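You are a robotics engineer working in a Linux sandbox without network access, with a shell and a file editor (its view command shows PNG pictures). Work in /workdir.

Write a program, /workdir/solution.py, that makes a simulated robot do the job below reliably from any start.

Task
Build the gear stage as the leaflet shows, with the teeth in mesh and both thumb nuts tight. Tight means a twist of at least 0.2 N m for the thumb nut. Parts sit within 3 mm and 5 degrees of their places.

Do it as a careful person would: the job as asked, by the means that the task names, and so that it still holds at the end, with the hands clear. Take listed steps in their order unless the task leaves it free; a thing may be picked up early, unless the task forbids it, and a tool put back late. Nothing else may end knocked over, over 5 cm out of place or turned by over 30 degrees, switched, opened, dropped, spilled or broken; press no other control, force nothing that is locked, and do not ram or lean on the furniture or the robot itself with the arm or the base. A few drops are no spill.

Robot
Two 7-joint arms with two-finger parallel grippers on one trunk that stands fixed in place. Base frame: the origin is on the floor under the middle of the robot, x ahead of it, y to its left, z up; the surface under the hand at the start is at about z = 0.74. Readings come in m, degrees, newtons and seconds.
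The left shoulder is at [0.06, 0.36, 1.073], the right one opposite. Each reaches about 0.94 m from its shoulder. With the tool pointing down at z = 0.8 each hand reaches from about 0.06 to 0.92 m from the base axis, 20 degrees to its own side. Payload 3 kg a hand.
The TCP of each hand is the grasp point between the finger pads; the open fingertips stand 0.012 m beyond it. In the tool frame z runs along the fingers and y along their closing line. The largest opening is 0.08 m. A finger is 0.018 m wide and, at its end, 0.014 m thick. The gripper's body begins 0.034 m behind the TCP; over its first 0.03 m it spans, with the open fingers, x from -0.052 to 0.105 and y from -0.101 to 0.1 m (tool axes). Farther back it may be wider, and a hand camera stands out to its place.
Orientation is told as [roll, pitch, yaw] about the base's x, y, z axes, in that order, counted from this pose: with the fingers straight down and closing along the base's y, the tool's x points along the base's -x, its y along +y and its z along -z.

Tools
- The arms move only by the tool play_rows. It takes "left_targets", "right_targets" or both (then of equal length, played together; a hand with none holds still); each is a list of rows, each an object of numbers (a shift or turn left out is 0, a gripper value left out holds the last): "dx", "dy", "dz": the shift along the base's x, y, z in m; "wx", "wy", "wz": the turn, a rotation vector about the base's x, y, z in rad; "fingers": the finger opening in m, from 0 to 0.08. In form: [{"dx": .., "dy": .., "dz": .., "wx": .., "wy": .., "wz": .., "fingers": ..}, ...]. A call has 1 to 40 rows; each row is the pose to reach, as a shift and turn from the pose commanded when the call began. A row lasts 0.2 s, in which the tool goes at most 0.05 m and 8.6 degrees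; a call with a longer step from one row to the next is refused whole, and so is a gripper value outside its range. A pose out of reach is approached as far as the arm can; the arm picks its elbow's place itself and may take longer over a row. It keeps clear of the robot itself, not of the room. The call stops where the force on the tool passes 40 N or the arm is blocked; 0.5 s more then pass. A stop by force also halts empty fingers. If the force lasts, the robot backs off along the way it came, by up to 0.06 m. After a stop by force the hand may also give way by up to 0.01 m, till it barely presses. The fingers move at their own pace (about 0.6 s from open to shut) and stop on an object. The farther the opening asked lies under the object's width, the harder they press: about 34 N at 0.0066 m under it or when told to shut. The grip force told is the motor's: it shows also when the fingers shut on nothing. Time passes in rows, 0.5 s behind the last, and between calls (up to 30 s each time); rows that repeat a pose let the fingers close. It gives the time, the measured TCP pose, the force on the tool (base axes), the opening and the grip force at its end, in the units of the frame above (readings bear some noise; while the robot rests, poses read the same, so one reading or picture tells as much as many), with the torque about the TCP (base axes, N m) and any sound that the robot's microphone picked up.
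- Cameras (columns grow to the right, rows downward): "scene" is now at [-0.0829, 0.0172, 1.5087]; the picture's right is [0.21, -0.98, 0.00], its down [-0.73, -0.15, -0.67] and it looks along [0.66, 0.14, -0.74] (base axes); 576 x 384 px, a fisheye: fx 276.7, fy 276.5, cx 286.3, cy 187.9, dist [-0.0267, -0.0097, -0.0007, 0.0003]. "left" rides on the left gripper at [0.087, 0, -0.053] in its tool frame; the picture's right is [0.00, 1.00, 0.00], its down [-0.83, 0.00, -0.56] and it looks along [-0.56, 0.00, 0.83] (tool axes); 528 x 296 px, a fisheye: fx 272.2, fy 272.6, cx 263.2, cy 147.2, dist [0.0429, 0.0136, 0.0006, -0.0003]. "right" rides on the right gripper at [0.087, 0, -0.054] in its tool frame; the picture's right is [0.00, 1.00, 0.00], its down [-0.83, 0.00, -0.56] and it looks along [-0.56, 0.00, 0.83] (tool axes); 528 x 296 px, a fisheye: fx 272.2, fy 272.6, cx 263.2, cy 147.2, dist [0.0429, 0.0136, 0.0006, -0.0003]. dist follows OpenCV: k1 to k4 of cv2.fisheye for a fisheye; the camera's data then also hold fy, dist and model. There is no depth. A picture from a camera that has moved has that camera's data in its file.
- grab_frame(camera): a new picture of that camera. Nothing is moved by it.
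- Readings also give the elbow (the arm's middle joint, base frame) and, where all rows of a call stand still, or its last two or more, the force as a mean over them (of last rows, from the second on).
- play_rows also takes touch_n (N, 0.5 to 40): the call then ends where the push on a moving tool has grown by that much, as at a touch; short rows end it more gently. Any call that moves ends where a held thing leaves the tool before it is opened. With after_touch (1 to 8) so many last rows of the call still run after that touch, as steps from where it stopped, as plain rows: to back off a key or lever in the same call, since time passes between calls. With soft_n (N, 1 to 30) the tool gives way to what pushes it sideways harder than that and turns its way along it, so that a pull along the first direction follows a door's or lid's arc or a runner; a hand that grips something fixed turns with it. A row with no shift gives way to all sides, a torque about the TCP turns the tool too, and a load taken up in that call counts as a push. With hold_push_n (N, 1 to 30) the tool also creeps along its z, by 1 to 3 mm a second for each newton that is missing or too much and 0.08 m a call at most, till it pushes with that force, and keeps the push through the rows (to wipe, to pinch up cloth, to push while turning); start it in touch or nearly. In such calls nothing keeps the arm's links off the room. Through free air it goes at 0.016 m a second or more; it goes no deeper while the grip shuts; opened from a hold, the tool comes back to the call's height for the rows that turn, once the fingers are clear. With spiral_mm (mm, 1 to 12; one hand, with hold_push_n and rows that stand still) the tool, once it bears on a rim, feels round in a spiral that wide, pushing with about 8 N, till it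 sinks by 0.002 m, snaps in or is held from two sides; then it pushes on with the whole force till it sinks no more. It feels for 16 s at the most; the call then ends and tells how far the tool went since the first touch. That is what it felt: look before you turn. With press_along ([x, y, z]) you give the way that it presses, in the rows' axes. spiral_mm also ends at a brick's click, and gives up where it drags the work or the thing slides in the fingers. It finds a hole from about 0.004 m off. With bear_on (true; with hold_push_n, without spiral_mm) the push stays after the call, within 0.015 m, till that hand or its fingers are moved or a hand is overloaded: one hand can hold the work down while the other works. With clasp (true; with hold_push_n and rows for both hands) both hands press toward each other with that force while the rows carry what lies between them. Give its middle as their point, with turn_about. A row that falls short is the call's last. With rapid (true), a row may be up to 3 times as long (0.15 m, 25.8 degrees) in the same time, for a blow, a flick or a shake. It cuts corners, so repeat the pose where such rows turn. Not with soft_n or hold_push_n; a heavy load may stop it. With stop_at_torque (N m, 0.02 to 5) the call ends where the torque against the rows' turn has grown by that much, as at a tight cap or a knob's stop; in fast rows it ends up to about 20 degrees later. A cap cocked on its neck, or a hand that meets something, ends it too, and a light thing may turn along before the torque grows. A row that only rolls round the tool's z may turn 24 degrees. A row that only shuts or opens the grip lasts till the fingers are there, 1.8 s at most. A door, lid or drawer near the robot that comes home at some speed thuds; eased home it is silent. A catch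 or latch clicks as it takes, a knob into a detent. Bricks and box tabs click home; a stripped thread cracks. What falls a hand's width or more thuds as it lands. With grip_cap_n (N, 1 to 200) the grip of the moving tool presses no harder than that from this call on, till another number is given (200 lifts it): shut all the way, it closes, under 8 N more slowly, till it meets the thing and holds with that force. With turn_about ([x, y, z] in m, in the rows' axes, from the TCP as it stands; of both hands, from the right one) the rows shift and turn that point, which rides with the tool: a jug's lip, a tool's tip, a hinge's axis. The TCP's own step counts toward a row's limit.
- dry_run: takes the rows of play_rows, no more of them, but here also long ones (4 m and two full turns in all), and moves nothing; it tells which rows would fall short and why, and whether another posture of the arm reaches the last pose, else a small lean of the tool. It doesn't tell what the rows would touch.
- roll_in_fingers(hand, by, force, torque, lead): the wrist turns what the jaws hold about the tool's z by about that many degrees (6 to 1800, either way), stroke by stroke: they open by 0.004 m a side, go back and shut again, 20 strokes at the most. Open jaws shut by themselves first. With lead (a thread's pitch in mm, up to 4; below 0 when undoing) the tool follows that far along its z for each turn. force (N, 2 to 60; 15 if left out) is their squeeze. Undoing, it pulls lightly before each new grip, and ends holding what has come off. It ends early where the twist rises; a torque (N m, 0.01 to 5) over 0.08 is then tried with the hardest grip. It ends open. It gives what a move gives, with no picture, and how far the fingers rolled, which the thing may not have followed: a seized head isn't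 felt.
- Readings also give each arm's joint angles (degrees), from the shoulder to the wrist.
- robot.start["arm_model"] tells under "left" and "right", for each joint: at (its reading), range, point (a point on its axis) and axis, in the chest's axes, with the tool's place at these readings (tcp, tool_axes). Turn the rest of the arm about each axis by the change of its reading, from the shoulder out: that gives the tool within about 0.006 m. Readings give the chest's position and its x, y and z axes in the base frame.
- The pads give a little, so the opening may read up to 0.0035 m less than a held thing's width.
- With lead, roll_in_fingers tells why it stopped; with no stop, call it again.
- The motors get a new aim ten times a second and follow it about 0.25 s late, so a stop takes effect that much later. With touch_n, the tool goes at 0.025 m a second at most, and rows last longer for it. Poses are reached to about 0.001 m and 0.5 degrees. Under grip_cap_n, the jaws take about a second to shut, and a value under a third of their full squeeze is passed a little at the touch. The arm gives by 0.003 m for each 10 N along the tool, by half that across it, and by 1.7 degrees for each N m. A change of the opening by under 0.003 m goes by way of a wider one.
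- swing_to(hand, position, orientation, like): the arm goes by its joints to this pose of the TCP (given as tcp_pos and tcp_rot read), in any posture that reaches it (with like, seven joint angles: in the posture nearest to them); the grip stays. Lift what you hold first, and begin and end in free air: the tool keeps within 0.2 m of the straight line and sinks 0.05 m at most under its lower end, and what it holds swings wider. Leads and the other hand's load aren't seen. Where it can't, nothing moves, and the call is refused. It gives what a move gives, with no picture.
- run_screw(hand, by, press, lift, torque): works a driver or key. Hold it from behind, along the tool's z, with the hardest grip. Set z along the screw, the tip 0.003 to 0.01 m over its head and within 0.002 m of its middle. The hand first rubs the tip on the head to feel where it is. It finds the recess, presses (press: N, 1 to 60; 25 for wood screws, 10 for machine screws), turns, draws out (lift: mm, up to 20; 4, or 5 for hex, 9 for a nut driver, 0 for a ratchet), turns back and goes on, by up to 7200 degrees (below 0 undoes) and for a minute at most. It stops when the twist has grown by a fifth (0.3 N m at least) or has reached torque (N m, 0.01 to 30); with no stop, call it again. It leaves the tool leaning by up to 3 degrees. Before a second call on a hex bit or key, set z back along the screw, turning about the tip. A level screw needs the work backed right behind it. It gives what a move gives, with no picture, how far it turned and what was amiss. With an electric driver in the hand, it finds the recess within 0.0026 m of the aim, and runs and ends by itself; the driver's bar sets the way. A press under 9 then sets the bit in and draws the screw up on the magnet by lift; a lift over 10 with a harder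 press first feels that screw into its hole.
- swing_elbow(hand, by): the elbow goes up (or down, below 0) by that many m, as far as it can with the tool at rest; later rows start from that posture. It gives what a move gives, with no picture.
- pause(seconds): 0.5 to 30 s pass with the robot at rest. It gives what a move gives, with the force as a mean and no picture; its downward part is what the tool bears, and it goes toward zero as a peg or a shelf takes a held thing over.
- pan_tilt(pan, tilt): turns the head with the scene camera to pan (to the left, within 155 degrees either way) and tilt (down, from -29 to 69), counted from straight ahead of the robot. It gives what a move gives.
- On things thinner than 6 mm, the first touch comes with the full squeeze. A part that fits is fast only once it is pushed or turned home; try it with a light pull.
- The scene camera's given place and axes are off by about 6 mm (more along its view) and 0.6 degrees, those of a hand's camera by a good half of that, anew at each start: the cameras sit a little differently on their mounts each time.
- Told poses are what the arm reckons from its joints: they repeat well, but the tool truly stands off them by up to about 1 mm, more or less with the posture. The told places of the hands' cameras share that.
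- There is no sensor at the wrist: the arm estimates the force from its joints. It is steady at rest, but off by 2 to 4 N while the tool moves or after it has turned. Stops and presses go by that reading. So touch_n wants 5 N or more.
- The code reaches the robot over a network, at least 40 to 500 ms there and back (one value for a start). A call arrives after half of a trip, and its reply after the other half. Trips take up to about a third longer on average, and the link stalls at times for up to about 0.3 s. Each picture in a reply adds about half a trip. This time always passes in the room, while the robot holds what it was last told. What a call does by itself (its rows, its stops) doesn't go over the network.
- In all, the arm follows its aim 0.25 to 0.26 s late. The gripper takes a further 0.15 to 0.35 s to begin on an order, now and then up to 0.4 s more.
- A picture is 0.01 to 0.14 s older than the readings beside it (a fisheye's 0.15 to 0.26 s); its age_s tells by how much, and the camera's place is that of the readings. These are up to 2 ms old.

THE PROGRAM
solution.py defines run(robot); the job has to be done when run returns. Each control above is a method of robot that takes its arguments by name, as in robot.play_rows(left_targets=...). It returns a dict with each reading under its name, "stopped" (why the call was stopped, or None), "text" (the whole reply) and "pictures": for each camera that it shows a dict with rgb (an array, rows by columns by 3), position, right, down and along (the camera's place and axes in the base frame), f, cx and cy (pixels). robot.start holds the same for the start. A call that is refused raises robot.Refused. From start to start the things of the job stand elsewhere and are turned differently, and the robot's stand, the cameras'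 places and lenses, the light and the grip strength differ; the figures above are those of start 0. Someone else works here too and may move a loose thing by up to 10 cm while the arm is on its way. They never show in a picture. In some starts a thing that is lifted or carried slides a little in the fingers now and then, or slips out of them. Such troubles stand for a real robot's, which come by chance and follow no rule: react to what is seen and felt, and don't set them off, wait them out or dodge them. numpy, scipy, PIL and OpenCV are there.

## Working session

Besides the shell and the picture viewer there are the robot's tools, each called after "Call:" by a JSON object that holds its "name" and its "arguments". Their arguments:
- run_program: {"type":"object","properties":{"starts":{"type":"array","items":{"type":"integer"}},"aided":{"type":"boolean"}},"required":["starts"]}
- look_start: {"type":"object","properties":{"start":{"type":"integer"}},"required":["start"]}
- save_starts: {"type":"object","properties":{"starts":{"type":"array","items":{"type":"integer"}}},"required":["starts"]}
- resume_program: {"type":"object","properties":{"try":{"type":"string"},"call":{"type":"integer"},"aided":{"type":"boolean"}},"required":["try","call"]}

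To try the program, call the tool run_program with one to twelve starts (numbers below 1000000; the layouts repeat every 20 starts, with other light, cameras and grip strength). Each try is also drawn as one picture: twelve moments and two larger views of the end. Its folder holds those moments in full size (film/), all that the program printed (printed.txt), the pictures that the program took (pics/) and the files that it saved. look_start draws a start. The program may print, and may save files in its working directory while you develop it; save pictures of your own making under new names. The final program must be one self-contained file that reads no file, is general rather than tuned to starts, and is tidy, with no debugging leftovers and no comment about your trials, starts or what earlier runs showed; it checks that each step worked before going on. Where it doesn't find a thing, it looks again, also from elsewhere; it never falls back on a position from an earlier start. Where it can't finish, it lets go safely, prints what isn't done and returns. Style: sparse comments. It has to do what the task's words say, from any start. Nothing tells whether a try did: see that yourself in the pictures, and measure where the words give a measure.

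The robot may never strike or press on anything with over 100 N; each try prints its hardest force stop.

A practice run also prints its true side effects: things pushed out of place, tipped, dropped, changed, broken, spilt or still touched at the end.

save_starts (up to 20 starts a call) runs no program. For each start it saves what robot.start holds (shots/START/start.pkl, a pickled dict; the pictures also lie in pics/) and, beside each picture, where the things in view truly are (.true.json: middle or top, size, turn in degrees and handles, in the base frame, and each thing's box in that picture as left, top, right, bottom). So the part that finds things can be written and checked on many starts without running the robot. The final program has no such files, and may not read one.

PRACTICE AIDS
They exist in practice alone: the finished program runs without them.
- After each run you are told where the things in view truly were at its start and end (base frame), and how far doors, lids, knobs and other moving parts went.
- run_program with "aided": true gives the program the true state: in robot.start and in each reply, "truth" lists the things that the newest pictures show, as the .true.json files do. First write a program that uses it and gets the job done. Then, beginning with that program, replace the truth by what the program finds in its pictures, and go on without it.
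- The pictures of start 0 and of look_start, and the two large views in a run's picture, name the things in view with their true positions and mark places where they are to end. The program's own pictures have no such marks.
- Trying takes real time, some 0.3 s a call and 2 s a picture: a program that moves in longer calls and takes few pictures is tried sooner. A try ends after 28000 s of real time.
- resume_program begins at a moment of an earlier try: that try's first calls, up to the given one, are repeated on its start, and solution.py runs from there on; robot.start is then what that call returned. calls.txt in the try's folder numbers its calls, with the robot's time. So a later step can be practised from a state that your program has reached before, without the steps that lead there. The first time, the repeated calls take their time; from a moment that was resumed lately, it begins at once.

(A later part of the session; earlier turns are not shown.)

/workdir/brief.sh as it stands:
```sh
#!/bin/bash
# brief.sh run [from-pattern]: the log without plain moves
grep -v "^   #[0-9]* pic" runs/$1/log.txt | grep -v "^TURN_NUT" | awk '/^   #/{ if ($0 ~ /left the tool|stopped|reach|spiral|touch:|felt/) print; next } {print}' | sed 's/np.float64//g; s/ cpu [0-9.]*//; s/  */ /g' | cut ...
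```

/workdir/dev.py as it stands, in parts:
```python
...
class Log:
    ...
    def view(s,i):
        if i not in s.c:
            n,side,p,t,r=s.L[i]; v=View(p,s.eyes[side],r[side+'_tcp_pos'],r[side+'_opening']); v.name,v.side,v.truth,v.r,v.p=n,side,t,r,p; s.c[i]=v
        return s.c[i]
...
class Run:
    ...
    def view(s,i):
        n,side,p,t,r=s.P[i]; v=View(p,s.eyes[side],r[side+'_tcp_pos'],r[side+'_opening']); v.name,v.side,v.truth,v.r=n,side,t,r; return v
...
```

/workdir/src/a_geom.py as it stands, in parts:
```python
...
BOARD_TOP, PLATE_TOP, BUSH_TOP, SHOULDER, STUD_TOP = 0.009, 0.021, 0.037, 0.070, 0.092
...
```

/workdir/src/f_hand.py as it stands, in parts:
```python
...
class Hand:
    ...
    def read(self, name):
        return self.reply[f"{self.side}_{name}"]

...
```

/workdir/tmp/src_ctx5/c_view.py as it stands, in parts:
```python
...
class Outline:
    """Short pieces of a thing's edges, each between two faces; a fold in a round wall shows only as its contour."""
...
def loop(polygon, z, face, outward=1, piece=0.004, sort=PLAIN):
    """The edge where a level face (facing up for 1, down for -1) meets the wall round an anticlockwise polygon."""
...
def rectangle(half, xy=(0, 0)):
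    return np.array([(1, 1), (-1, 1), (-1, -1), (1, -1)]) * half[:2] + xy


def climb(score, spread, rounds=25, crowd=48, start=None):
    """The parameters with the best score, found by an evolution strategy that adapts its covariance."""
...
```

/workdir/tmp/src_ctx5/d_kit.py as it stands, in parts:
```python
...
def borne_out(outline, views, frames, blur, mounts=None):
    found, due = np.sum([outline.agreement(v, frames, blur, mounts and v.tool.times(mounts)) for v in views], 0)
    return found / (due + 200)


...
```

```bash
cd /workdir && ./brief.sh 020_start57 | awk '/DROP/{c++} c>=2' | grep -v "^KIT\|^SCAN\|^FIT_ST" | tail -n +15 | head -30; echo; ./brief.sh 020_start49 | awk '/DROP/{c++} c>=2' | grep -v "^KIT\|^FIT_ST" | tr '\n' ' ' | sed 's/SCAN pin/\n/g; s/err \[[^]]*\]//g; s/tilt [0-9]*//g' | cut -c1-220 | head -30
cat > platefit.py <<'E'
exec(open('/workdir/dev.py').read())
for d in ('016_start40','016_start42','016_start51','016_start55'):
  R=Run(d)
  for idx in (range(6,10),range(14,18)):
    vs=[R.view(i) for i in idx]; kit=R.kits[vs[0].side]
    def sc(P,blur): return np.array([borne_out(Outline(loop(rectangle((0.042+p[0],0.1084+p[1])),PLATE_TOP+p[2],1,piece=0.008)),vs,kit[None],blur)[0] for p in P])
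    b,v=climb(lambda p:sc(p,0),[0.001,0.001,0.002],12,24); print(d,np.round(b*1e3,1),round(v,2),round(sc(np.zeros((1,3)),0)[0],2))
E
python3 platefit.py
```

```text
CHOOSE_GRASP left pin 0.2889 False [0.001 0. 0.016] 0.024 [0.4389 0.1285 0.7999] [-19.7204 -6.55 -28.1331]
TROUBLE pin the pin is not in the fingers
 pin 0.42 [0.479 0.0297 0.79 ] lean 0 err [ 1. -0.3 -2. ] tilt 0 
 pin 0.23 [0.4446 0.128 0.7672] lean 75 err [-10.4 66. -24.8] tilt 0
ATTEMPT pin t 496.8
 pin 0.22 [0.4714 0.0402 0.79 ] lean 0 err [-6.6 10.2 -2. ] tilt 0
 pin 0.46 [0.4785 0.0294 0.79 ] lean 0 err [ 0.5 -0.6 -2. ] tilt 0
CHOOSE_GRASP left pin 0.0153 True [0. 0. 0.016] 0.024 [0.4785 0.0294 0.806 ] [ 0. 0. -180.]
FIT_HELD pin 0.4827 [ 0.5348 0. -2.0048] tip 1.3 err [1.2 1.3 0.7] tilt 0
 #234 t546 l {'touch_n': 8} [0.4564, -0.0222, 0.8066] [-0.3, -1.4, -135.0] 0.0094 [2.0, 3.1, 0.8] q3 52.4 stopped in row 9 (left hand): the force on the tool changed by as much as was asked;
DONE pin

DROP pin at kit [0.0336 0.0361 0.138 ] TROUBLE pin the pin is not in the fingers 
   pin 0.21 [ 0.4222 -0.0815 0.7718] lean 64     pin 0.20 [0.3209 0.0068 0.7542] lean 90   ATTEMPT pin t 190.8 
   pin 0.21 [ 0.4195 -0.0843 0.7682] lean 77   
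   pin 0.09 [ 0.406 -0.085 0.7662] lean 90   
   pin 0.11 [0.3117 0.002 0.752 ] lean 74   
   pin 0.15 [0.3172 0.0248 0.778 ] lean 0   
   pin 0.14 [ 0.3184 -0.0016 0.7542] lean 90   
   pin 0.13 [0.389 0.127 0.783] lean 49   
   pin 0.14 [0.391 0.1226 0.7796] lean 56   
   pin 0.16 [0.394 0.1274 0.7662] lean 90   
   pin 0.20 [0.3302 0.2026 0.778 ] lean 0   
   pin 0.18 [0.3202 0.2023 0.7538] lean 81   
   pin 0.21 [0.3245 0.2084 0.7542] lean 90   
   pin 0.16 [0.3544 0.3375 0.7529] lean 76     pin 0.14 [0.5566 0.336 0.7529] lean 77     pin 0.11 [ 0.3306 -0.2983 0.778 ] lean 0   
   pin 0.14 [0.3471 0.3405 0.7515] lean 84   
   pin 0.13 [0.3567 0.3416 0.778 ] lean 0   
   pin 0.13 [0.3605 0.3412 0.7515] lean 82   
   pin 0.15 [0.5502 0.3459 0.7509] lean 76   
   pin 0.15 [0.5674 0.3461 0.7466] lean 85   
   pin 0.12 [0.563 0.3415 0.7542] lean 90  
   pin 0.13 [ 0.3554 -0.3001 0.7542] lean 90  
   pin 0.11 [ 0.3158 -0.272 0.7542] lean 90  
   pin 0.19 [ 0.3168 -0.2663 0.7542] lean 90   
   pin 0.18 [ 0.5849 -0.2761 0.7591] lean 63     pin 0.16 [0.2487 0.609 0.7452] lean 90     pin 0.13 [ 0.4992 -0.33 0.7587] lean 58   
   pin 0.14 [ 0.6043 -0.2736 0.7452] lean 90   
   pin 0.10 [ 0.6034 -0.2757 0.7452] lean 90   
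   pin 0.13 [ 0.603 -0.276 0.7452] lean 90   
   pin 0.17 [0.2425 0.5897 0.7452] lean 90   
   pin 0.13 [0.2372 0.6161 0.7452] lean 90   
   pin 0.08 [0.2514 0.6093 0.7452] lean 90   
016_start40 [ 0.  -0.1  0.4] 0.61 0.57
016_start40 [ 0.  -0.2  0.4] 0.58 0.56
016_start42 [ 0.1 -0.2  0.4] 0.59 0.56
016_start42 [ 0.  -0.1  0.2] 0.58 0.57
016_start51 [-0.  -0.1  0.3] 0.57 0.56
016_start51 [-0.   0.1  0.4] 0.56 0.54
016_start55 [-0.  -0.2  0.4] 0.61 0.58
016_start55 [ 0.1 -0.2  0.3] 0.57 0.55
```

```bash
cd /workdir && ls && wc -l src/*.py && cat build.sh
```

```text
both.sh
brief.sh
build.sh
calall.py
collect.py
d_pins.py
dev.py
devhook.py
droppins.py
drops.py
evalclose.py
evalfalse.py
evalheld.py
evalpins.py
evalpins2.py
evalplan.py
evalseat.py
evalsurvey.py
lib0.py
mkparts.py
mont.py
nut1.py
pics
platefit.py
probe.py
runs
sheet.py
shots
showclose.py
showpins.py
solution.py
src
start0
tmp
vis0.py
  126 src/a_geom.py
  101 src/b_room.py
  198 src/c_view.py
   89 src/d_kit.py
  248 src/e_parts.py
  124 src/f_hand.py
  284 src/g_plan.py
  539 src/h_job.py
 1709 total
#!/bin/bash
cd /workdir; cat src/*.py > solution.py; [ "$1" = final ] || cat devhook.py $@ >> solution.py; python3 -c "import ast;ast.parse(open('solution.py').read())"; python3 -m pyflakes solution.py 2>/dev/null | head; wc -l solution.py
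```

```bash
cd /workdir && cat src/a_geom.py src/b_room.py
```

```text
"""Builds the gear stage of the leaflet: pins, gears, spacers, bridge bar and thumb nuts."""
import collections
import copy
import functools
import itertools

import cv2
import numpy as np
from scipy import ndimage
from scipy.spatial.transform import Rotation

MM = 1e-3
UP = np.array([0.0, 0.0, 1.0])
TOOL_DOWN = np.diag([-1.0, 1.0, -1.0])
CAMERA_PLACE = (0.0866, 0.0, -0.0535)

# The kit, in the frame of the gear plate: origin on the table under its middle, y toward the motor label.
TABLE_Z, TABLE_X, TABLE_HALF = 0.74, 0.19, (0.35, 0.7)
BOARD_TOP, PLATE_TOP, BUSH_TOP, SHOULDER, STUD_TOP = 0.009, 0.021, 0.037, 0.070, 0.092
PIN_FOOT, PIN_TOP, HOLDER_TOP, BAR_REST = 0.023, 0.081, 0.029, 0.021
BOARD_X, BOARD_HALF, PLATE_HALF = 0.05, (0.14, 0.32), (0.042, 0.108)
AXLES = {"motor": 0.042, "middle": 0.0, "output": -0.042}
STUDS = (0.088, -0.088)
HOLDERS = [(0.135, 0.17), (0.135, 0.22), (0.135, 0.27)]
BAR_X, BAR_HALF = 0.13, (0.014, 0.106, 0.004)
LEAFLET_HALF, LEAFLET_LENGTH, LEAFLET_LEAN, LEAFLET_MARGIN = 0.21, 0.302, np.radians(29), 0.005

# Round parts as tiers of (radius, bottom, top, teeth) about their middle, and the radius of the bore.
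SHAPES = {
    "pin": ([(0.005, -0.029, 0.029, 0)], 0.0),
    "pinion": ([(0.016, -0.005, 0.005, 14)], 0.0052),
    "double gear": ([(0.030, -0.0105, -0.0005, 28), (0.016, -0.0005, 0.0105, 14)], 0.0052),
    "output gear": ([(0.030, -0.0105, -0.0005, 28), (0.0115, -0.0005, 0.0105, 0)], 0.0052),
    "short spacer": ([(0.009, -0.0055, 0.0055, 0)], 0.0054),
    "long spacer": ([(0.009, -0.011, 0.011, 0)], 0.0054),
    "nut": ([(0.0087, -0.008, -0.003, 0), (0.0128, -0.003, 0.008, 0)], 0.0041),
}

# For a hold from above: the height of the TCP over the part's middle, and the width between the pads.
GRIPS = {"pin": (0.016, 0.010), "pinion": (0.0085, 0.032), "double gear": (0.013, 0.032), "output gear": (0.013, 0.023),
         "short spacer": (0.008, 0.018), "long spacer": (0.0065, 0.018), "nut": (0.0075, 0.0256), "bar": (0.006, 0.028)}

# Colours as ranges of log(red / green), log(blue / green) and green.
STEEL, BLACK = ((-0.12, 0.13), (-0.22, 0.12), (45, 255)), ((-0.15, 0.15), (-0.2, 0.2), (0, 78))
COLOURS = {
    "pin": STEEL, "nut": STEEL, "short spacer": BLACK, "long spacer": BLACK,
    "pinion": ((0.0, 0.6), (-1.8, -0.5), (10, 255)),
    "double gear": ((-0.1, 0.15), (-0.3, 0.05), (55, 255)),
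    "output gear": ((-1.4, -0.36), (0.33, 1.4), (0, 255)),
    "bar": ((0.55, 1.6), (-1.8, -0.25), (0, 255)),
    "board": ((-0.36, -0.08), (0.0, 0.26), (40, 180)),
}


def unit(v):
    v = np.asarray(v, float)
    return v / (np.linalg.norm(v, axis=-1, keepdims=True) + 1e-12)


def turn(rotvec):
    return Rotation.from_rotvec(rotvec).as_matrix()


def yawed(degrees):
    return turn(np.multiply.outer(np.radians(degrees), UP))


def tool_axes(angles):
    """Tool axes for (roll, pitch, yaw) in degrees."""
    return Rotation.from_euler("xyz", angles, degrees=True).as_matrix() @ TOOL_DOWN


def lean_of(axis):
    return np.degrees(np.arccos(np.clip(axis[..., 2], -1, 1)))


def axes_along(z):
    """Right-handed axes whose third is z and whose second is level."""
    y = unit(np.cross(UP, z)) if abs(z[2]) < 0.99999 else np.array([0.0, 1.0, 0.0])
    return np.column_stack([np.cross(y, z), y, z])


def grid(middle, half, step=0.004):
    x, y = np.meshgrid(*(np.arange(-h, h + step / 2, step) for h in np.broadcast_to(half, 2)))
    return np.column_stack([x.ravel(), y.ravel()]) + middle[:2]


def raised(xy, z):
    return np.column_stack([xy, np.full(len(xy), z)])


class Frame:
    """A place with axes, or a stack of them."""

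    def __init__(self, pos, axes=np.eye(3)):
        self.pos, self.axes = np.array(pos, float), np.array(axes, float)

    def __getitem__(self, index):
        return Frame(self.pos[index], self.axes[index])

    def out(self, points):
        moved = np.asarray(points, float) @ self.axes.swapaxes(-1, -2)
        return moved + (self.pos if self.pos.ndim == 1 else self.pos[:, None])

    def into(self, points):
        return (np.asarray(points, float) - self.pos) @ self.axes

    def times(self, other):
        return Frame(self.pos + (self.axes @ other.pos[..., None])[..., 0], self.axes @ other.axes)

    def inverse(self):
        back = self.axes.swapaxes(-1, -2)
        return Frame(-(back @ self.pos[..., None])[..., 0], back)

    def nudged(self, change):
        """Shifted and turned by (x, y, z, rotation vector), both along the outer axes."""
        change = np.asarray(change, float)
        return Frame(self.pos + change[..., :3], turn(change[..., 3:6]) @ self.axes)

    @property
    def axis(self):
        return self.axes[..., 2]

    @property
    def yaw(self):
        return float(np.degrees(np.arctan2(self.axes[1, 0], self.axes[0, 0])))


class Box:
    def __init__(self, frame, middle, half, margin=0.0):
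        self.frame, self.half, self.margin = frame.times(Frame(middle)), np.array(half, float), margin
        self.reach = np.linalg.norm(half)

    def excess(self, local):
        return np.abs(local) - self.half

    def corners(self):
        return self.frame.out(corners(-self.half, self.half))

    def distance(self, points):
        q = self.excess(self.frame.into(points))
        return np.linalg.norm(np.maximum(q, 0), axis=-1) + np.minimum(q.max(-1), 0) - self.margin


class Cylinder(Box):
    def __init__(self, frame, xy, radius, bottom, top, margin=0.0):
        super().__init__(frame, (*xy, (bottom + top) / 2), (radius, (top - bottom) / 2), margin)

    def excess(self, local):
        return np.stack([np.hypot(local[..., 0], local[..., 1]), np.abs(local[..., 2])], -1) - self.half

    def corners(self):
        return self.frame.out([(*xy, z * self.half[1]) for xy in circle(self.half[0], sides=16) for z in (-1, 1)])


def solids_of(kind, frame):
    if kind == "bar":
        return [Box(frame, (0, 0, 0), BAR_HALF)]
    return [Cylinder(frame, (0, 0), r, bottom, top) for r, bottom, top, _ in SHAPES[kind][0]]


def fixture_solids(kit):
    solids = [Box(kit, (0, 0, PLATE_TOP / 2), (*PLATE_HALF, PLATE_TOP / 2))]
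    solids += [Cylinder(kit, (0, y), 0.011, 0, BUSH_TOP) for y in AXLES.values()]
    solids += [Cylinder(kit, (0, y), r, 0, top) for y in STUDS for r, top in ((0.008, SHOULDER), (0.004, STUD_TOP))]
    solids += [Cylinder(kit, xy, 0.012, 0, HOLDER_TOP) for xy in HOLDERS]
    return solids + [Box(kit, (BAR_X, y, BAR_REST / 2), (0.026, 0.005, BAR_REST / 2)) for y in (-0.06, 0.06)]


def prints(kit):
    """The motor label and the lettering on the board."""
    return [Box(kit, (-0.0318, 0.0435, PLATE_TOP), (0.008, 0.02, 0)), Box(kit, (-0.07, 0.26, BOARD_TOP), (0.009, 0.047, 0))]


def ground_solids(kit):
    return [Box(kit, (0, 0, -0.1), (2, 2, 0.1)), Box(kit, (BOARD_X, 0, 0), (*BOARD_HALF, BOARD_TOP))]


def leaflet_solids(leaflet, margin=LEAFLET_MARGIN):
    """The leaflet's frame lies on the middle of its lower edge, with x pointing behind it."""
    sheet = leaflet.times(Frame((0, 0, 0), turn((0, LEAFLET_LEAN, 0))))
    return [Box(sheet, (0.02, 0, LEAFLET_LENGTH / 2), (0.02, LEAFLET_HALF, LEAFLET_LENGTH / 2), margin),
            Box(leaflet, (0.17, 0, 0.12), (0.03, LEAFLET_HALF, 0.12), margin)]


def box_skin(low, high, spacing):
    ticks = [np.linspace(a, b, int(np.ceil((b - a) / spacing)) + 1) for a, b in zip(low, high)]
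    points = np.stack(np.meshgrid(*ticks, indexing="ij"), -1).reshape(-1, 3)
    return points[(np.isclose(points, low) | np.isclose(points, high)).any(1)]


def round_skin(radius, bottom, top, spacing):
    a = np.linspace(0, 2 * np.pi, int(2 * np.pi * radius / spacing) + 4)
    z = np.linspace(bottom, top, int((top - bottom) / spacing) + 2)
    return np.array([(radius * np.cos(t), radius * np.sin(t), h) for t in a for h in z])


def body_skin(spacing):
    """Points on the gripper's body, its camera and the wrist, in the tool frame."""
    camera = box_skin((-0.0135, -0.021, -0.0135), (0.0135, 0.021, 0.0135), spacing) @ turn((0, np.radians(-34), 0)).T
    lump = box_skin((0.0, -0.025, -0.16), (0.10, 0.025, -0.112), 0.015) @ yawed(135).T
    return np.vstack([
        box_skin((-0.022, -0.102, -0.042), (0.022, 0.102, -0.036), spacing),
        box_skin((-0.028, -0.104, -0.125), (0.028, 0.104, -0.046), 2 * spacing),
        box_skin((-0.053, -0.019, -0.086), (-0.03, 0.019, -0.045), spacing),
        box_skin((0.03, -0.006, -0.10), (0.08, 0.006, -0.068), spacing),
        camera + (0.094, 0, -0.068), lump,
        round_skin(0.05, -0.16, -0.10, 0.015), round_skin(0.068, -0.29, -0.165, 0.02)])


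def finger_skin(narrow, wide):
    """Points on the room that the fingers sweep between two openings."""
    a, b = narrow / 2, wide / 2
    one = np.vstack([box_skin((-0.009, a, -0.009), (0.009, b + 0.0145, 0.012), 0.003),
                     box_skin((-0.0105, a + 0.004, -0.022), (0.0105, b + 0.021, -0.011), 0.004),
                     box_skin((-0.0105, a + 0.004, -0.037), (0.0105, b + 0.027, -0.022), 0.004)])
    return np.vstack([one, one * (1, -1, 1)])


BODY, COARSE_BODY = body_skin(0.004), body_skin(0.008)


def clearance(points, solids, enough=0.05):
    middle = points.mean(0)
    spread = np.linalg.norm(points - middle, axis=1).max()
    near = [s for s in solids if s.distance(middle) < spread + enough]
    return min([enough] + [s.distance(points).min() for s in near])
```

```bash
cd /workdir && cat src/c_view.py src/d_kit.py
```

```text
class View:
    """A hand camera's picture, straightened, with the direction of its edges as doubled angles."""

    FOCAL, SIZE = 300.0, (840, 480)
    CENTRE = np.array(SIZE) / 2

    def __init__(self, picture, eye, tcp, opening):
        axes = np.column_stack([picture[k] for k in ("right", "down", "along")])
        self.eye, self.tool = eye, Frame(tcp, Rotation.from_matrix(axes @ eye.told.axes.T).as_matrix())
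        self.image = cv2.remap(picture["rgb"], *eye.maps, cv2.INTER_CUBIC, borderMode=cv2.BORDER_REPLICATE)
        self.seen = eye.inside & ~self.cover(eye.mount.inverse(), finger_hulls(opening), 4)
        self.open, self.fields = self.seen, {}

    def without(self, solids):
        """This view with the known things blanked out."""
        rest = copy.copy(self)
        rest.seen = self.seen & ~self.cover(self.camera.inverse(), [s.corners() for s in solids], 1)
        rest.fields = {0: self.field(0) * rest.seen[..., None]}
        return rest

    @property
    def camera(self):
        return self.tool.times(self.eye.mount)

    def pixels(self, local):
        return local[..., :2] / np.maximum(local[..., 2:], 0.01) * self.FOCAL + self.CENTRE

    def cover(self, frame, hulls, grow=0):
        """The pixels that convex sets of points hide; the frame leads from their axes to the camera's."""
        mask = np.zeros(self.SIZE[::-1], np.uint8)
        for points in hulls:
            local = frame.out(points)
            if (local[:, 2] > 0.01).sum() > 2:
                outline = cv2.convexHull(np.round(self.pixels(local[local[:, 2] > 0.01])).astype(np.int32))
                cv2.fillConvexPoly(mask, outline, 1)
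        return cv2.dilate(mask, np.ones((2 * grow + 1,) * 2, np.uint8)) > 0

    def field(self, blur):
        if blur not in self.fields:
            self.fields[blur] = cv2.GaussianBlur(self.field(0), (0, 0), blur) if blur else self.edges()
        return self.fields[blur]

    def colour(self, name):
        """Three layers: where the picture has that colour, where it counts, and where it shows the room."""
        if name not in self.fields:
            smooth = cv2.GaussianBlur(np.float32(self.image) + 8, (0, 0), 1.0) * self.eye.gain
            tint = np.log(smooth / smooth[..., 1:2])
            tests = zip((tint[..., 0], tint[..., 2], smooth[..., 1] - 8), COLOURS[name])
            match = np.all([(low <= value) & (value <= high) for value, (low, high) in tests], 0)
            self.fields[name] = cv2.GaussianBlur(np.float32(np.dstack([match & self.seen, self.seen, self.open])), (0, 0), 1.0)
        return self.fields[name]

    def clutter(self, straight):
        """Where strong edges lie close together: of many directions as on a round part, or straight ones too."""
        strong = cv2.GaussianBlur(self.field(0) * np.clip(self.field(0)[..., 2:3] / 0.2 - 1.3, 0, 1), (0, 0), 6)
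        return strong[..., 2] - (0 if straight else 0.9 * np.hypot(strong[..., 0], strong[..., 1]))

    def at(self, image, points):
        return lookup(image, self.pixels(self.camera.into(points)))

    def edges(self):
        def slopes(blur):
            smooth = cv2.GaussianBlur(np.float32(self.image), (0, 0), blur)
            return cv2.Scharr(smooth, -1, 1, 0) / 32, cv2.Scharr(smooth, -1, 0, 1) / 32

        gx, gy = slopes(0.8)
        xx, yy, xy = (gx * gx).sum(2), (gy * gy).sum(2), (gx * gy).sum(2)
        peak = cv2.GaussianBlur(cv2.dilate(xx + yy, np.ones((3, 3))), (0, 0), 1.0)
        shading = sum((g * g).sum(2) for g in slopes(3.0))
        grain = 6 * np.median((xx + yy)[self.eye.inside]) + 3
        scale = self.seen * np.clip(1 - shading / (peak + 1e-6), 0, 1) / (peak + grain)
        return np.float32(np.dstack([(yy - xx) * scale, -2 * xy * scale, (xx + yy) * scale, self.seen]))


class Eye:
    """A hand camera's lens, its white balance by a picture of the table, and its mount as told and as found."""

    def __init__(self, picture):
        pixels = picture["rgb"].reshape(-1, 3) + 8.0
        light = pixels[np.argsort(pixels[:, 1])[len(pixels) // 2:-len(pixels) // 10]]
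        self.gain = np.float32((167, 168, 160) / np.median(light, 0))
        self.told = self.mount = Frame(CAMERA_PLACE, Rotation.from_euler("xz", (-34.2, 90), degrees=True).as_matrix())
        lens = np.array([[picture["f"], 0, picture["cx"]], [0, picture["fy"], picture["cy"]], [0, 0, 1]])
        plain = np.array([[View.FOCAL, 0, View.CENTRE[0]], [0, View.FOCAL, View.CENTRE[1]], [0, 0, 1]])
        self.maps = cv2.fisheye.initUndistortRectifyMap(lens, np.array(picture["dist"], float), np.eye(3), plain,
                                                        View.SIZE, cv2.CV_32FC1)
        height, width = picture["rgb"].shape[:2]
        self.inside = (np.abs(self.maps[0] - width / 2) < width / 2 - 3) & (np.abs(self.maps[1] - height / 2) < height / 2 - 3)


def finger_hulls(opening):
    a = opening / 2
    tip = corners((-0.009, a, -0.01), (0.009, a + 0.0145, 0.012))
    root = np.vstack([corners((-0.0105, a + 0.002, -0.012), (0.0105, a + 0.017, 0.0)),
                      corners((-0.0105, a + 0.006, -0.037), (0.0105, a + 0.03, -0.03))])
    return [points * (1, side, 1) for points in (tip, root) for side in (1, -1)]


def corners(low, high):
    return np.array(list(itertools.product(*zip(low, high))), float)


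def lookup(image, pixels):
    """The image's values at a table of pixel positions; OpenCV takes only so many columns at once."""
    blocks = np.array_split(np.float32(pixels), pixels.shape[1] // 32000 + 1, axis=1)
    return np.concatenate([cv2.remap(image, block, None, cv2.INTER_LINEAR) for block in blocks], axis=1)


PLAIN, ROUND, TOOTHED = range(3)


class Outline:
    """Short pieces of a thing's edges, each between two faces; a fold in a round wall shows only as its contour."""

    def __init__(self, *pieces, disc=None, balance=0.0):
        self.disc, self.balance = disc, balance
        self.middle, self.along, self.first, self.second, self.sort = (np.float32(np.concatenate(c)) for c in zip(*pieces))
        self.length = 0.5 * np.linalg.norm(self.along[self.sort != ROUND], axis=1).sum()

    def shown(self, eye):
        """Which pieces each eye sees; the disc (radius, height) hides what lies behind it."""
        first, second = (eye @ n.T > (n * self.middle).sum(1) for n in (self.first, self.second))
        shown = np.where(self.sort == ROUND, first ^ second, first | second)
        if self.disc:
            x, y, z = self.middle.T
            share = (self.disc[1] - z) / (eye[:, 2:] - z + 1e-9)
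            shown &= (share < 0) | (np.hypot(x + share * (eye[:, :1] - x), y + share * (eye[:, 1:2] - y)) > self.disc[0])
        return shown

    def thinned(self, stride):
        return Outline([c[::stride] for c in (self.middle, self.along * stride, self.first, self.second, self.sort)], disc=self.disc, balance=self.balance)

    def agreement(self, view, frames, blur, camera=None):
        """For each frame, the length in pixels of the edges that the view bears out, and of all it should show."""
        local = (camera or view.camera).inverse().times(frames)
        axes, eye = np.float32(local.axes.swapaxes(1, 2)), np.float32(local.inverse().pos)
        middle, along = self.middle @ axes + np.float32(local.pos[:, None]), self.along @ axes
        depth = np.maximum(middle[..., 2], 0.01)
        x, y = middle[..., 0] / depth, middle[..., 1] / depth
        dx, dy = along[..., 0] - x * along[..., 2], along[..., 1] - y * along[..., 2]
        found = lookup(view.field(blur), np.dstack([x, y]) * np.float32(view.FOCAL) + np.float32(view.CENTRE))
        square = dx * dx + dy * dy + 1e-12
        length = self.shown(eye) * np.sqrt(square) * (view.FOCAL / depth)
        cos, sin = (dx * dx - dy * dy) / square, 2 * dx * dy / square
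        match = found[..., 0] * cos + found[..., 1] * sin
        if blur > 1 and TOOTHED in self.sort:
            mixed = found[..., 2] - np.hypot(found[..., 0], found[..., 1])
            match = np.where(self.sort == TOOTHED, 0.5 * match + mixed, match)
        return [part.sum(1) - self.balance * np.hypot((part * cos).sum(1), (part * sin).sum(1))
                for part in (length * match, length * found[..., 3])]


def loop(polygon, z, face, outward=1, piece=0.004, sort=PLAIN):
    """The edge where a level face (facing up for 1, down for -1) meets the wall round an anticlockwise polygon."""
    a = np.column_stack([polygon, np.full(len(polygon), z)])
    side = np.roll(a, -1, 0) - a
    count = np.ceil(np.linalg.norm(side, axis=1) / piece).astype(int)
    index = np.repeat(np.arange(len(a)), count)
    share = np.concatenate([(np.arange(n) + 0.5) / n for n in count])[:, None]
    middle, along = a[index] + side[index] * share, side[index] / count[index, None]
    wall = unit(middle * (1, 1, 0)) if sort == TOOTHED else unit(np.cross(along, UP))
    flat = np.tile(UP * face, (len(index), 1))
    return middle, along, flat, wall if outward > 0 else flat, np.full(len(index), sort)


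def contour(radius, bottom, top, xy=(0, 0), sides=20, piece=0.005):
    count = int(np.ceil((top - bottom) / piece))
    angle, z = (g.ravel() for g in np.meshgrid(np.arange(sides) * 2 * np.pi / sides, (np.arange(count) + 0.5) / count))
    spoke = [np.column_stack([np.cos(angle + d), np.sin(angle + d), 0 * angle]) for d in (0, np.pi / sides, -np.pi / sides)]
    middle = spoke[0] * radius + np.column_stack([0 * z + xy[0], 0 * z + xy[1], bottom + z * (top - bottom)])
    return middle, np.tile(UP * (top - bottom) / count, (len(z), 1)), spoke[1], spoke[2], np.full(len(z), ROUND)


def circle(radius, xy=(0, 0), sides=20):
    angle = np.arange(sides) * 2 * np.pi / sides
    return np.column_stack([np.cos(angle), np.sin(angle)]) * radius / np.cos(np.pi / sides) + xy


def rectangle(half, xy=(0, 0)):
    return np.array([(1, 1), (-1, 1), (-1, -1), (1, -1)]) * half[:2] + xy


def climb(score, spread, rounds=25, crowd=48, start=None):
    """The parameters with the best score, found by an evolution strategy that adapts its covariance."""
    spread = np.asarray(spread, float)
    random = np.random.default_rng(1)
    mean, shape = np.zeros(len(spread)) if start is None else np.array(start, float), np.eye(len(spread))
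    weights = np.log(crowd // 4 + 0.5) - np.log(np.arange(1, crowd // 4 + 1))
    weights /= weights.sum()
    for _ in range(rounds):
        steps = random.standard_normal((crowd // 2, len(spread))) @ np.linalg.cholesky(shape).T
        steps = np.vstack([steps, -steps])
        best = steps[np.argsort(-score(mean + steps * spread))[:len(weights)]]
        mean = mean + weights @ best * spread
        shape = 0.6 * shape + 0.4 * (best.T * weights) @ best + 1e-12 * np.eye(len(spread))
    return mean, float(score(mean[None])[0])


LEVEL = np.array([1, 1, 0, 0, 0, 4.0])
SHEET = Frame((0, 0, 0), turn((0, LEAFLET_LEAN - np.pi / 2, 0)))


def kit_outline():
    edges = [loop(rectangle((0.042, 0.1084)), PLATE_TOP, 1, piece=0.008),
             loop(rectangle((0.0076, 0.0192), (-0.0318, 0.0435)), PLATE_TOP, 1),
             loop(rectangle((0.1345, 0.3145), (BOARD_X, 0)), BOARD_TOP, 1, piece=0.03)]
    for y in AXLES.values():
        edges += [loop(circle(0.0111, (0, y)), BUSH_TOP - 0.0003, 1), contour(0.0111, PLATE_TOP + 0.003, BUSH_TOP, (0, y))]
    return Outline(*edges)


def leaflet_outline():
    """The sheet's border, and the panel and the bar of its picture from above."""
    boxes = ((0.149, 0.211), (0.153, 0)), ((0.0345, 0.088), (0.0495, -0.1015)), ((0.012, 0.087), (0.05, -0.102))
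    loops = [loop(rectangle(*box), 0, 1, outward=-1, piece=0.012) for box in boxes]
    return Outline(*[(*map(SHEET.out, vectors), sort) for *vectors, sort in loops])


def kit_probes():
    """Points on and round the board as (colour, points, weights); the weight is negative where it must not show."""
    rings = [loop(rectangle(np.add(BOARD_HALF, d), (BOARD_X, 0)), BOARD_TOP, 1, piece=0.06)[0] for d in (-0.03, -0.012, 0.002, 0.02)]
    inner, outer = np.vstack(rings[:2]), np.vstack([*rings[2:], raised(grid((0, 0), (0.03, 0.09), 0.03), PLATE_TOP)])
    return [("board", np.vstack([inner, outer]), np.repeat([1.0, -1.0], [len(inner), len(outer)]))]


def leaflet_probes():
    """The same for the red bars and the blue gears in the leaflet's pictures."""
    red = np.vstack([np.linspace((0.05, -0.045), (0.05, -0.16), 12), np.linspace((0.076, 0.14), (0.067, 0.065), 8),
                     np.linspace((0.157, -0.02), (0.148, -0.085), 4)])
    blue = np.array([(0.141, 0.16), (0.141, 0.142), (0.053, 0.083), (0.053, 0.069), (0.033, -0.135), (0.067, -0.135), (0.116, 0.012)])
    return [(colour, SHEET.out(raised(np.vstack([xy, xy + (d, 0), xy - (d, 0)]), 0)), np.repeat([1.0, -0.5, -0.5], len(xy)))
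            for colour, xy, d in (("bar", red, 0.02), ("output gear", blue, 0.022))]


KIT_OUTLINE, LEAFLET_OUTLINE = kit_outline(), leaflet_outline()


def sharpen(score, spread, blurs=(4, 1.5, 0), rounds=14, crowd=48):
    """Climbs on ever sharper edges; score takes the parameters and the blur."""
    best, value, spread = None, 0.0, np.array(spread, float)
    for blur in blurs:
        best, value = climb(lambda p: score(p, blur), spread, rounds * (1 if blur else 2), crowd, best)
        spread *= 0.35
    return best, value


def borne_out(outline, views, frames, blur, mounts=None):
    found, due = np.sum([outline.agreement(v, frames, blur, mounts and v.tool.times(mounts)) for v in views], 0)
    return found / (due + 200)


def fit_level(outline, views, frame, spread):
    """Shifts and turns a frame on the table till the edges fit; returns the score and the frame."""
    best, value = sharpen(lambda p, blur: borne_out(outline, views, frame.nudged(p), blur), spread * LEVEL)
    return value, frame.nudged(best)


def locate(outline, probes, views, middle, half):
    """Finds a large thing on the table by its colours and then by its edges; returns a score and its frame."""
    def tinted(frames):
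        total = 0.0
        for colour, points, weights in probes:
            tint, seen, _ = sum(v.at(v.colour(colour), frames.out(points)) for v in views).T
            total += weights @ (tint / (seen + 0.1)) / weights[weights > 0].sum() / len(probes)
        return total

    xy = raised(grid(middle, half, 0.012), TABLE_Z)
    batches = [Frame(xy, np.tile(yawed(yaw), (len(xy), 1, 1))) for yaw in range(-44, 45, 4)]
    starts = sorted((frames[tinted(frames).argmax()] for frames in batches), key=lambda f: -tinted(f[None])[0])
    fits = [fit_level(outline, views, start.nudged(climb(lambda p: tinted(start.nudged(p)), 0.006 * LEVEL, 10)[0]), 0.004)
            for start in starts[:4]]
    return max(((value + tinted(frame[None])[0], frame) for value, frame in fits), key=lambda fit: fit[0])


def calibrate(views, kit):
    """Sets the mount of the camera that took the views; returns the score and the kit as its arm sees it."""
    eye, spread = views[0].eye, np.array([0.004] * 3 + [0.007] * 3 + [0.003, 0.003, 0, 0, 0, 0.01])

    def score(p, blur):
        doubt = 1e-4 * ((p[:, :6] / spread[:6]) ** 2).sum(1)
        return borne_out(KIT_OUTLINE, views, kit.nudged(p[:, 6:]), blur, eye.told.nudged(p[:, :6])) - doubt

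    best, value = sharpen(score, spread, rounds=20, crowd=64)
    eye.mount = eye.told.nudged(best[:6])
    return value, kit.nudged(best[6:])
```

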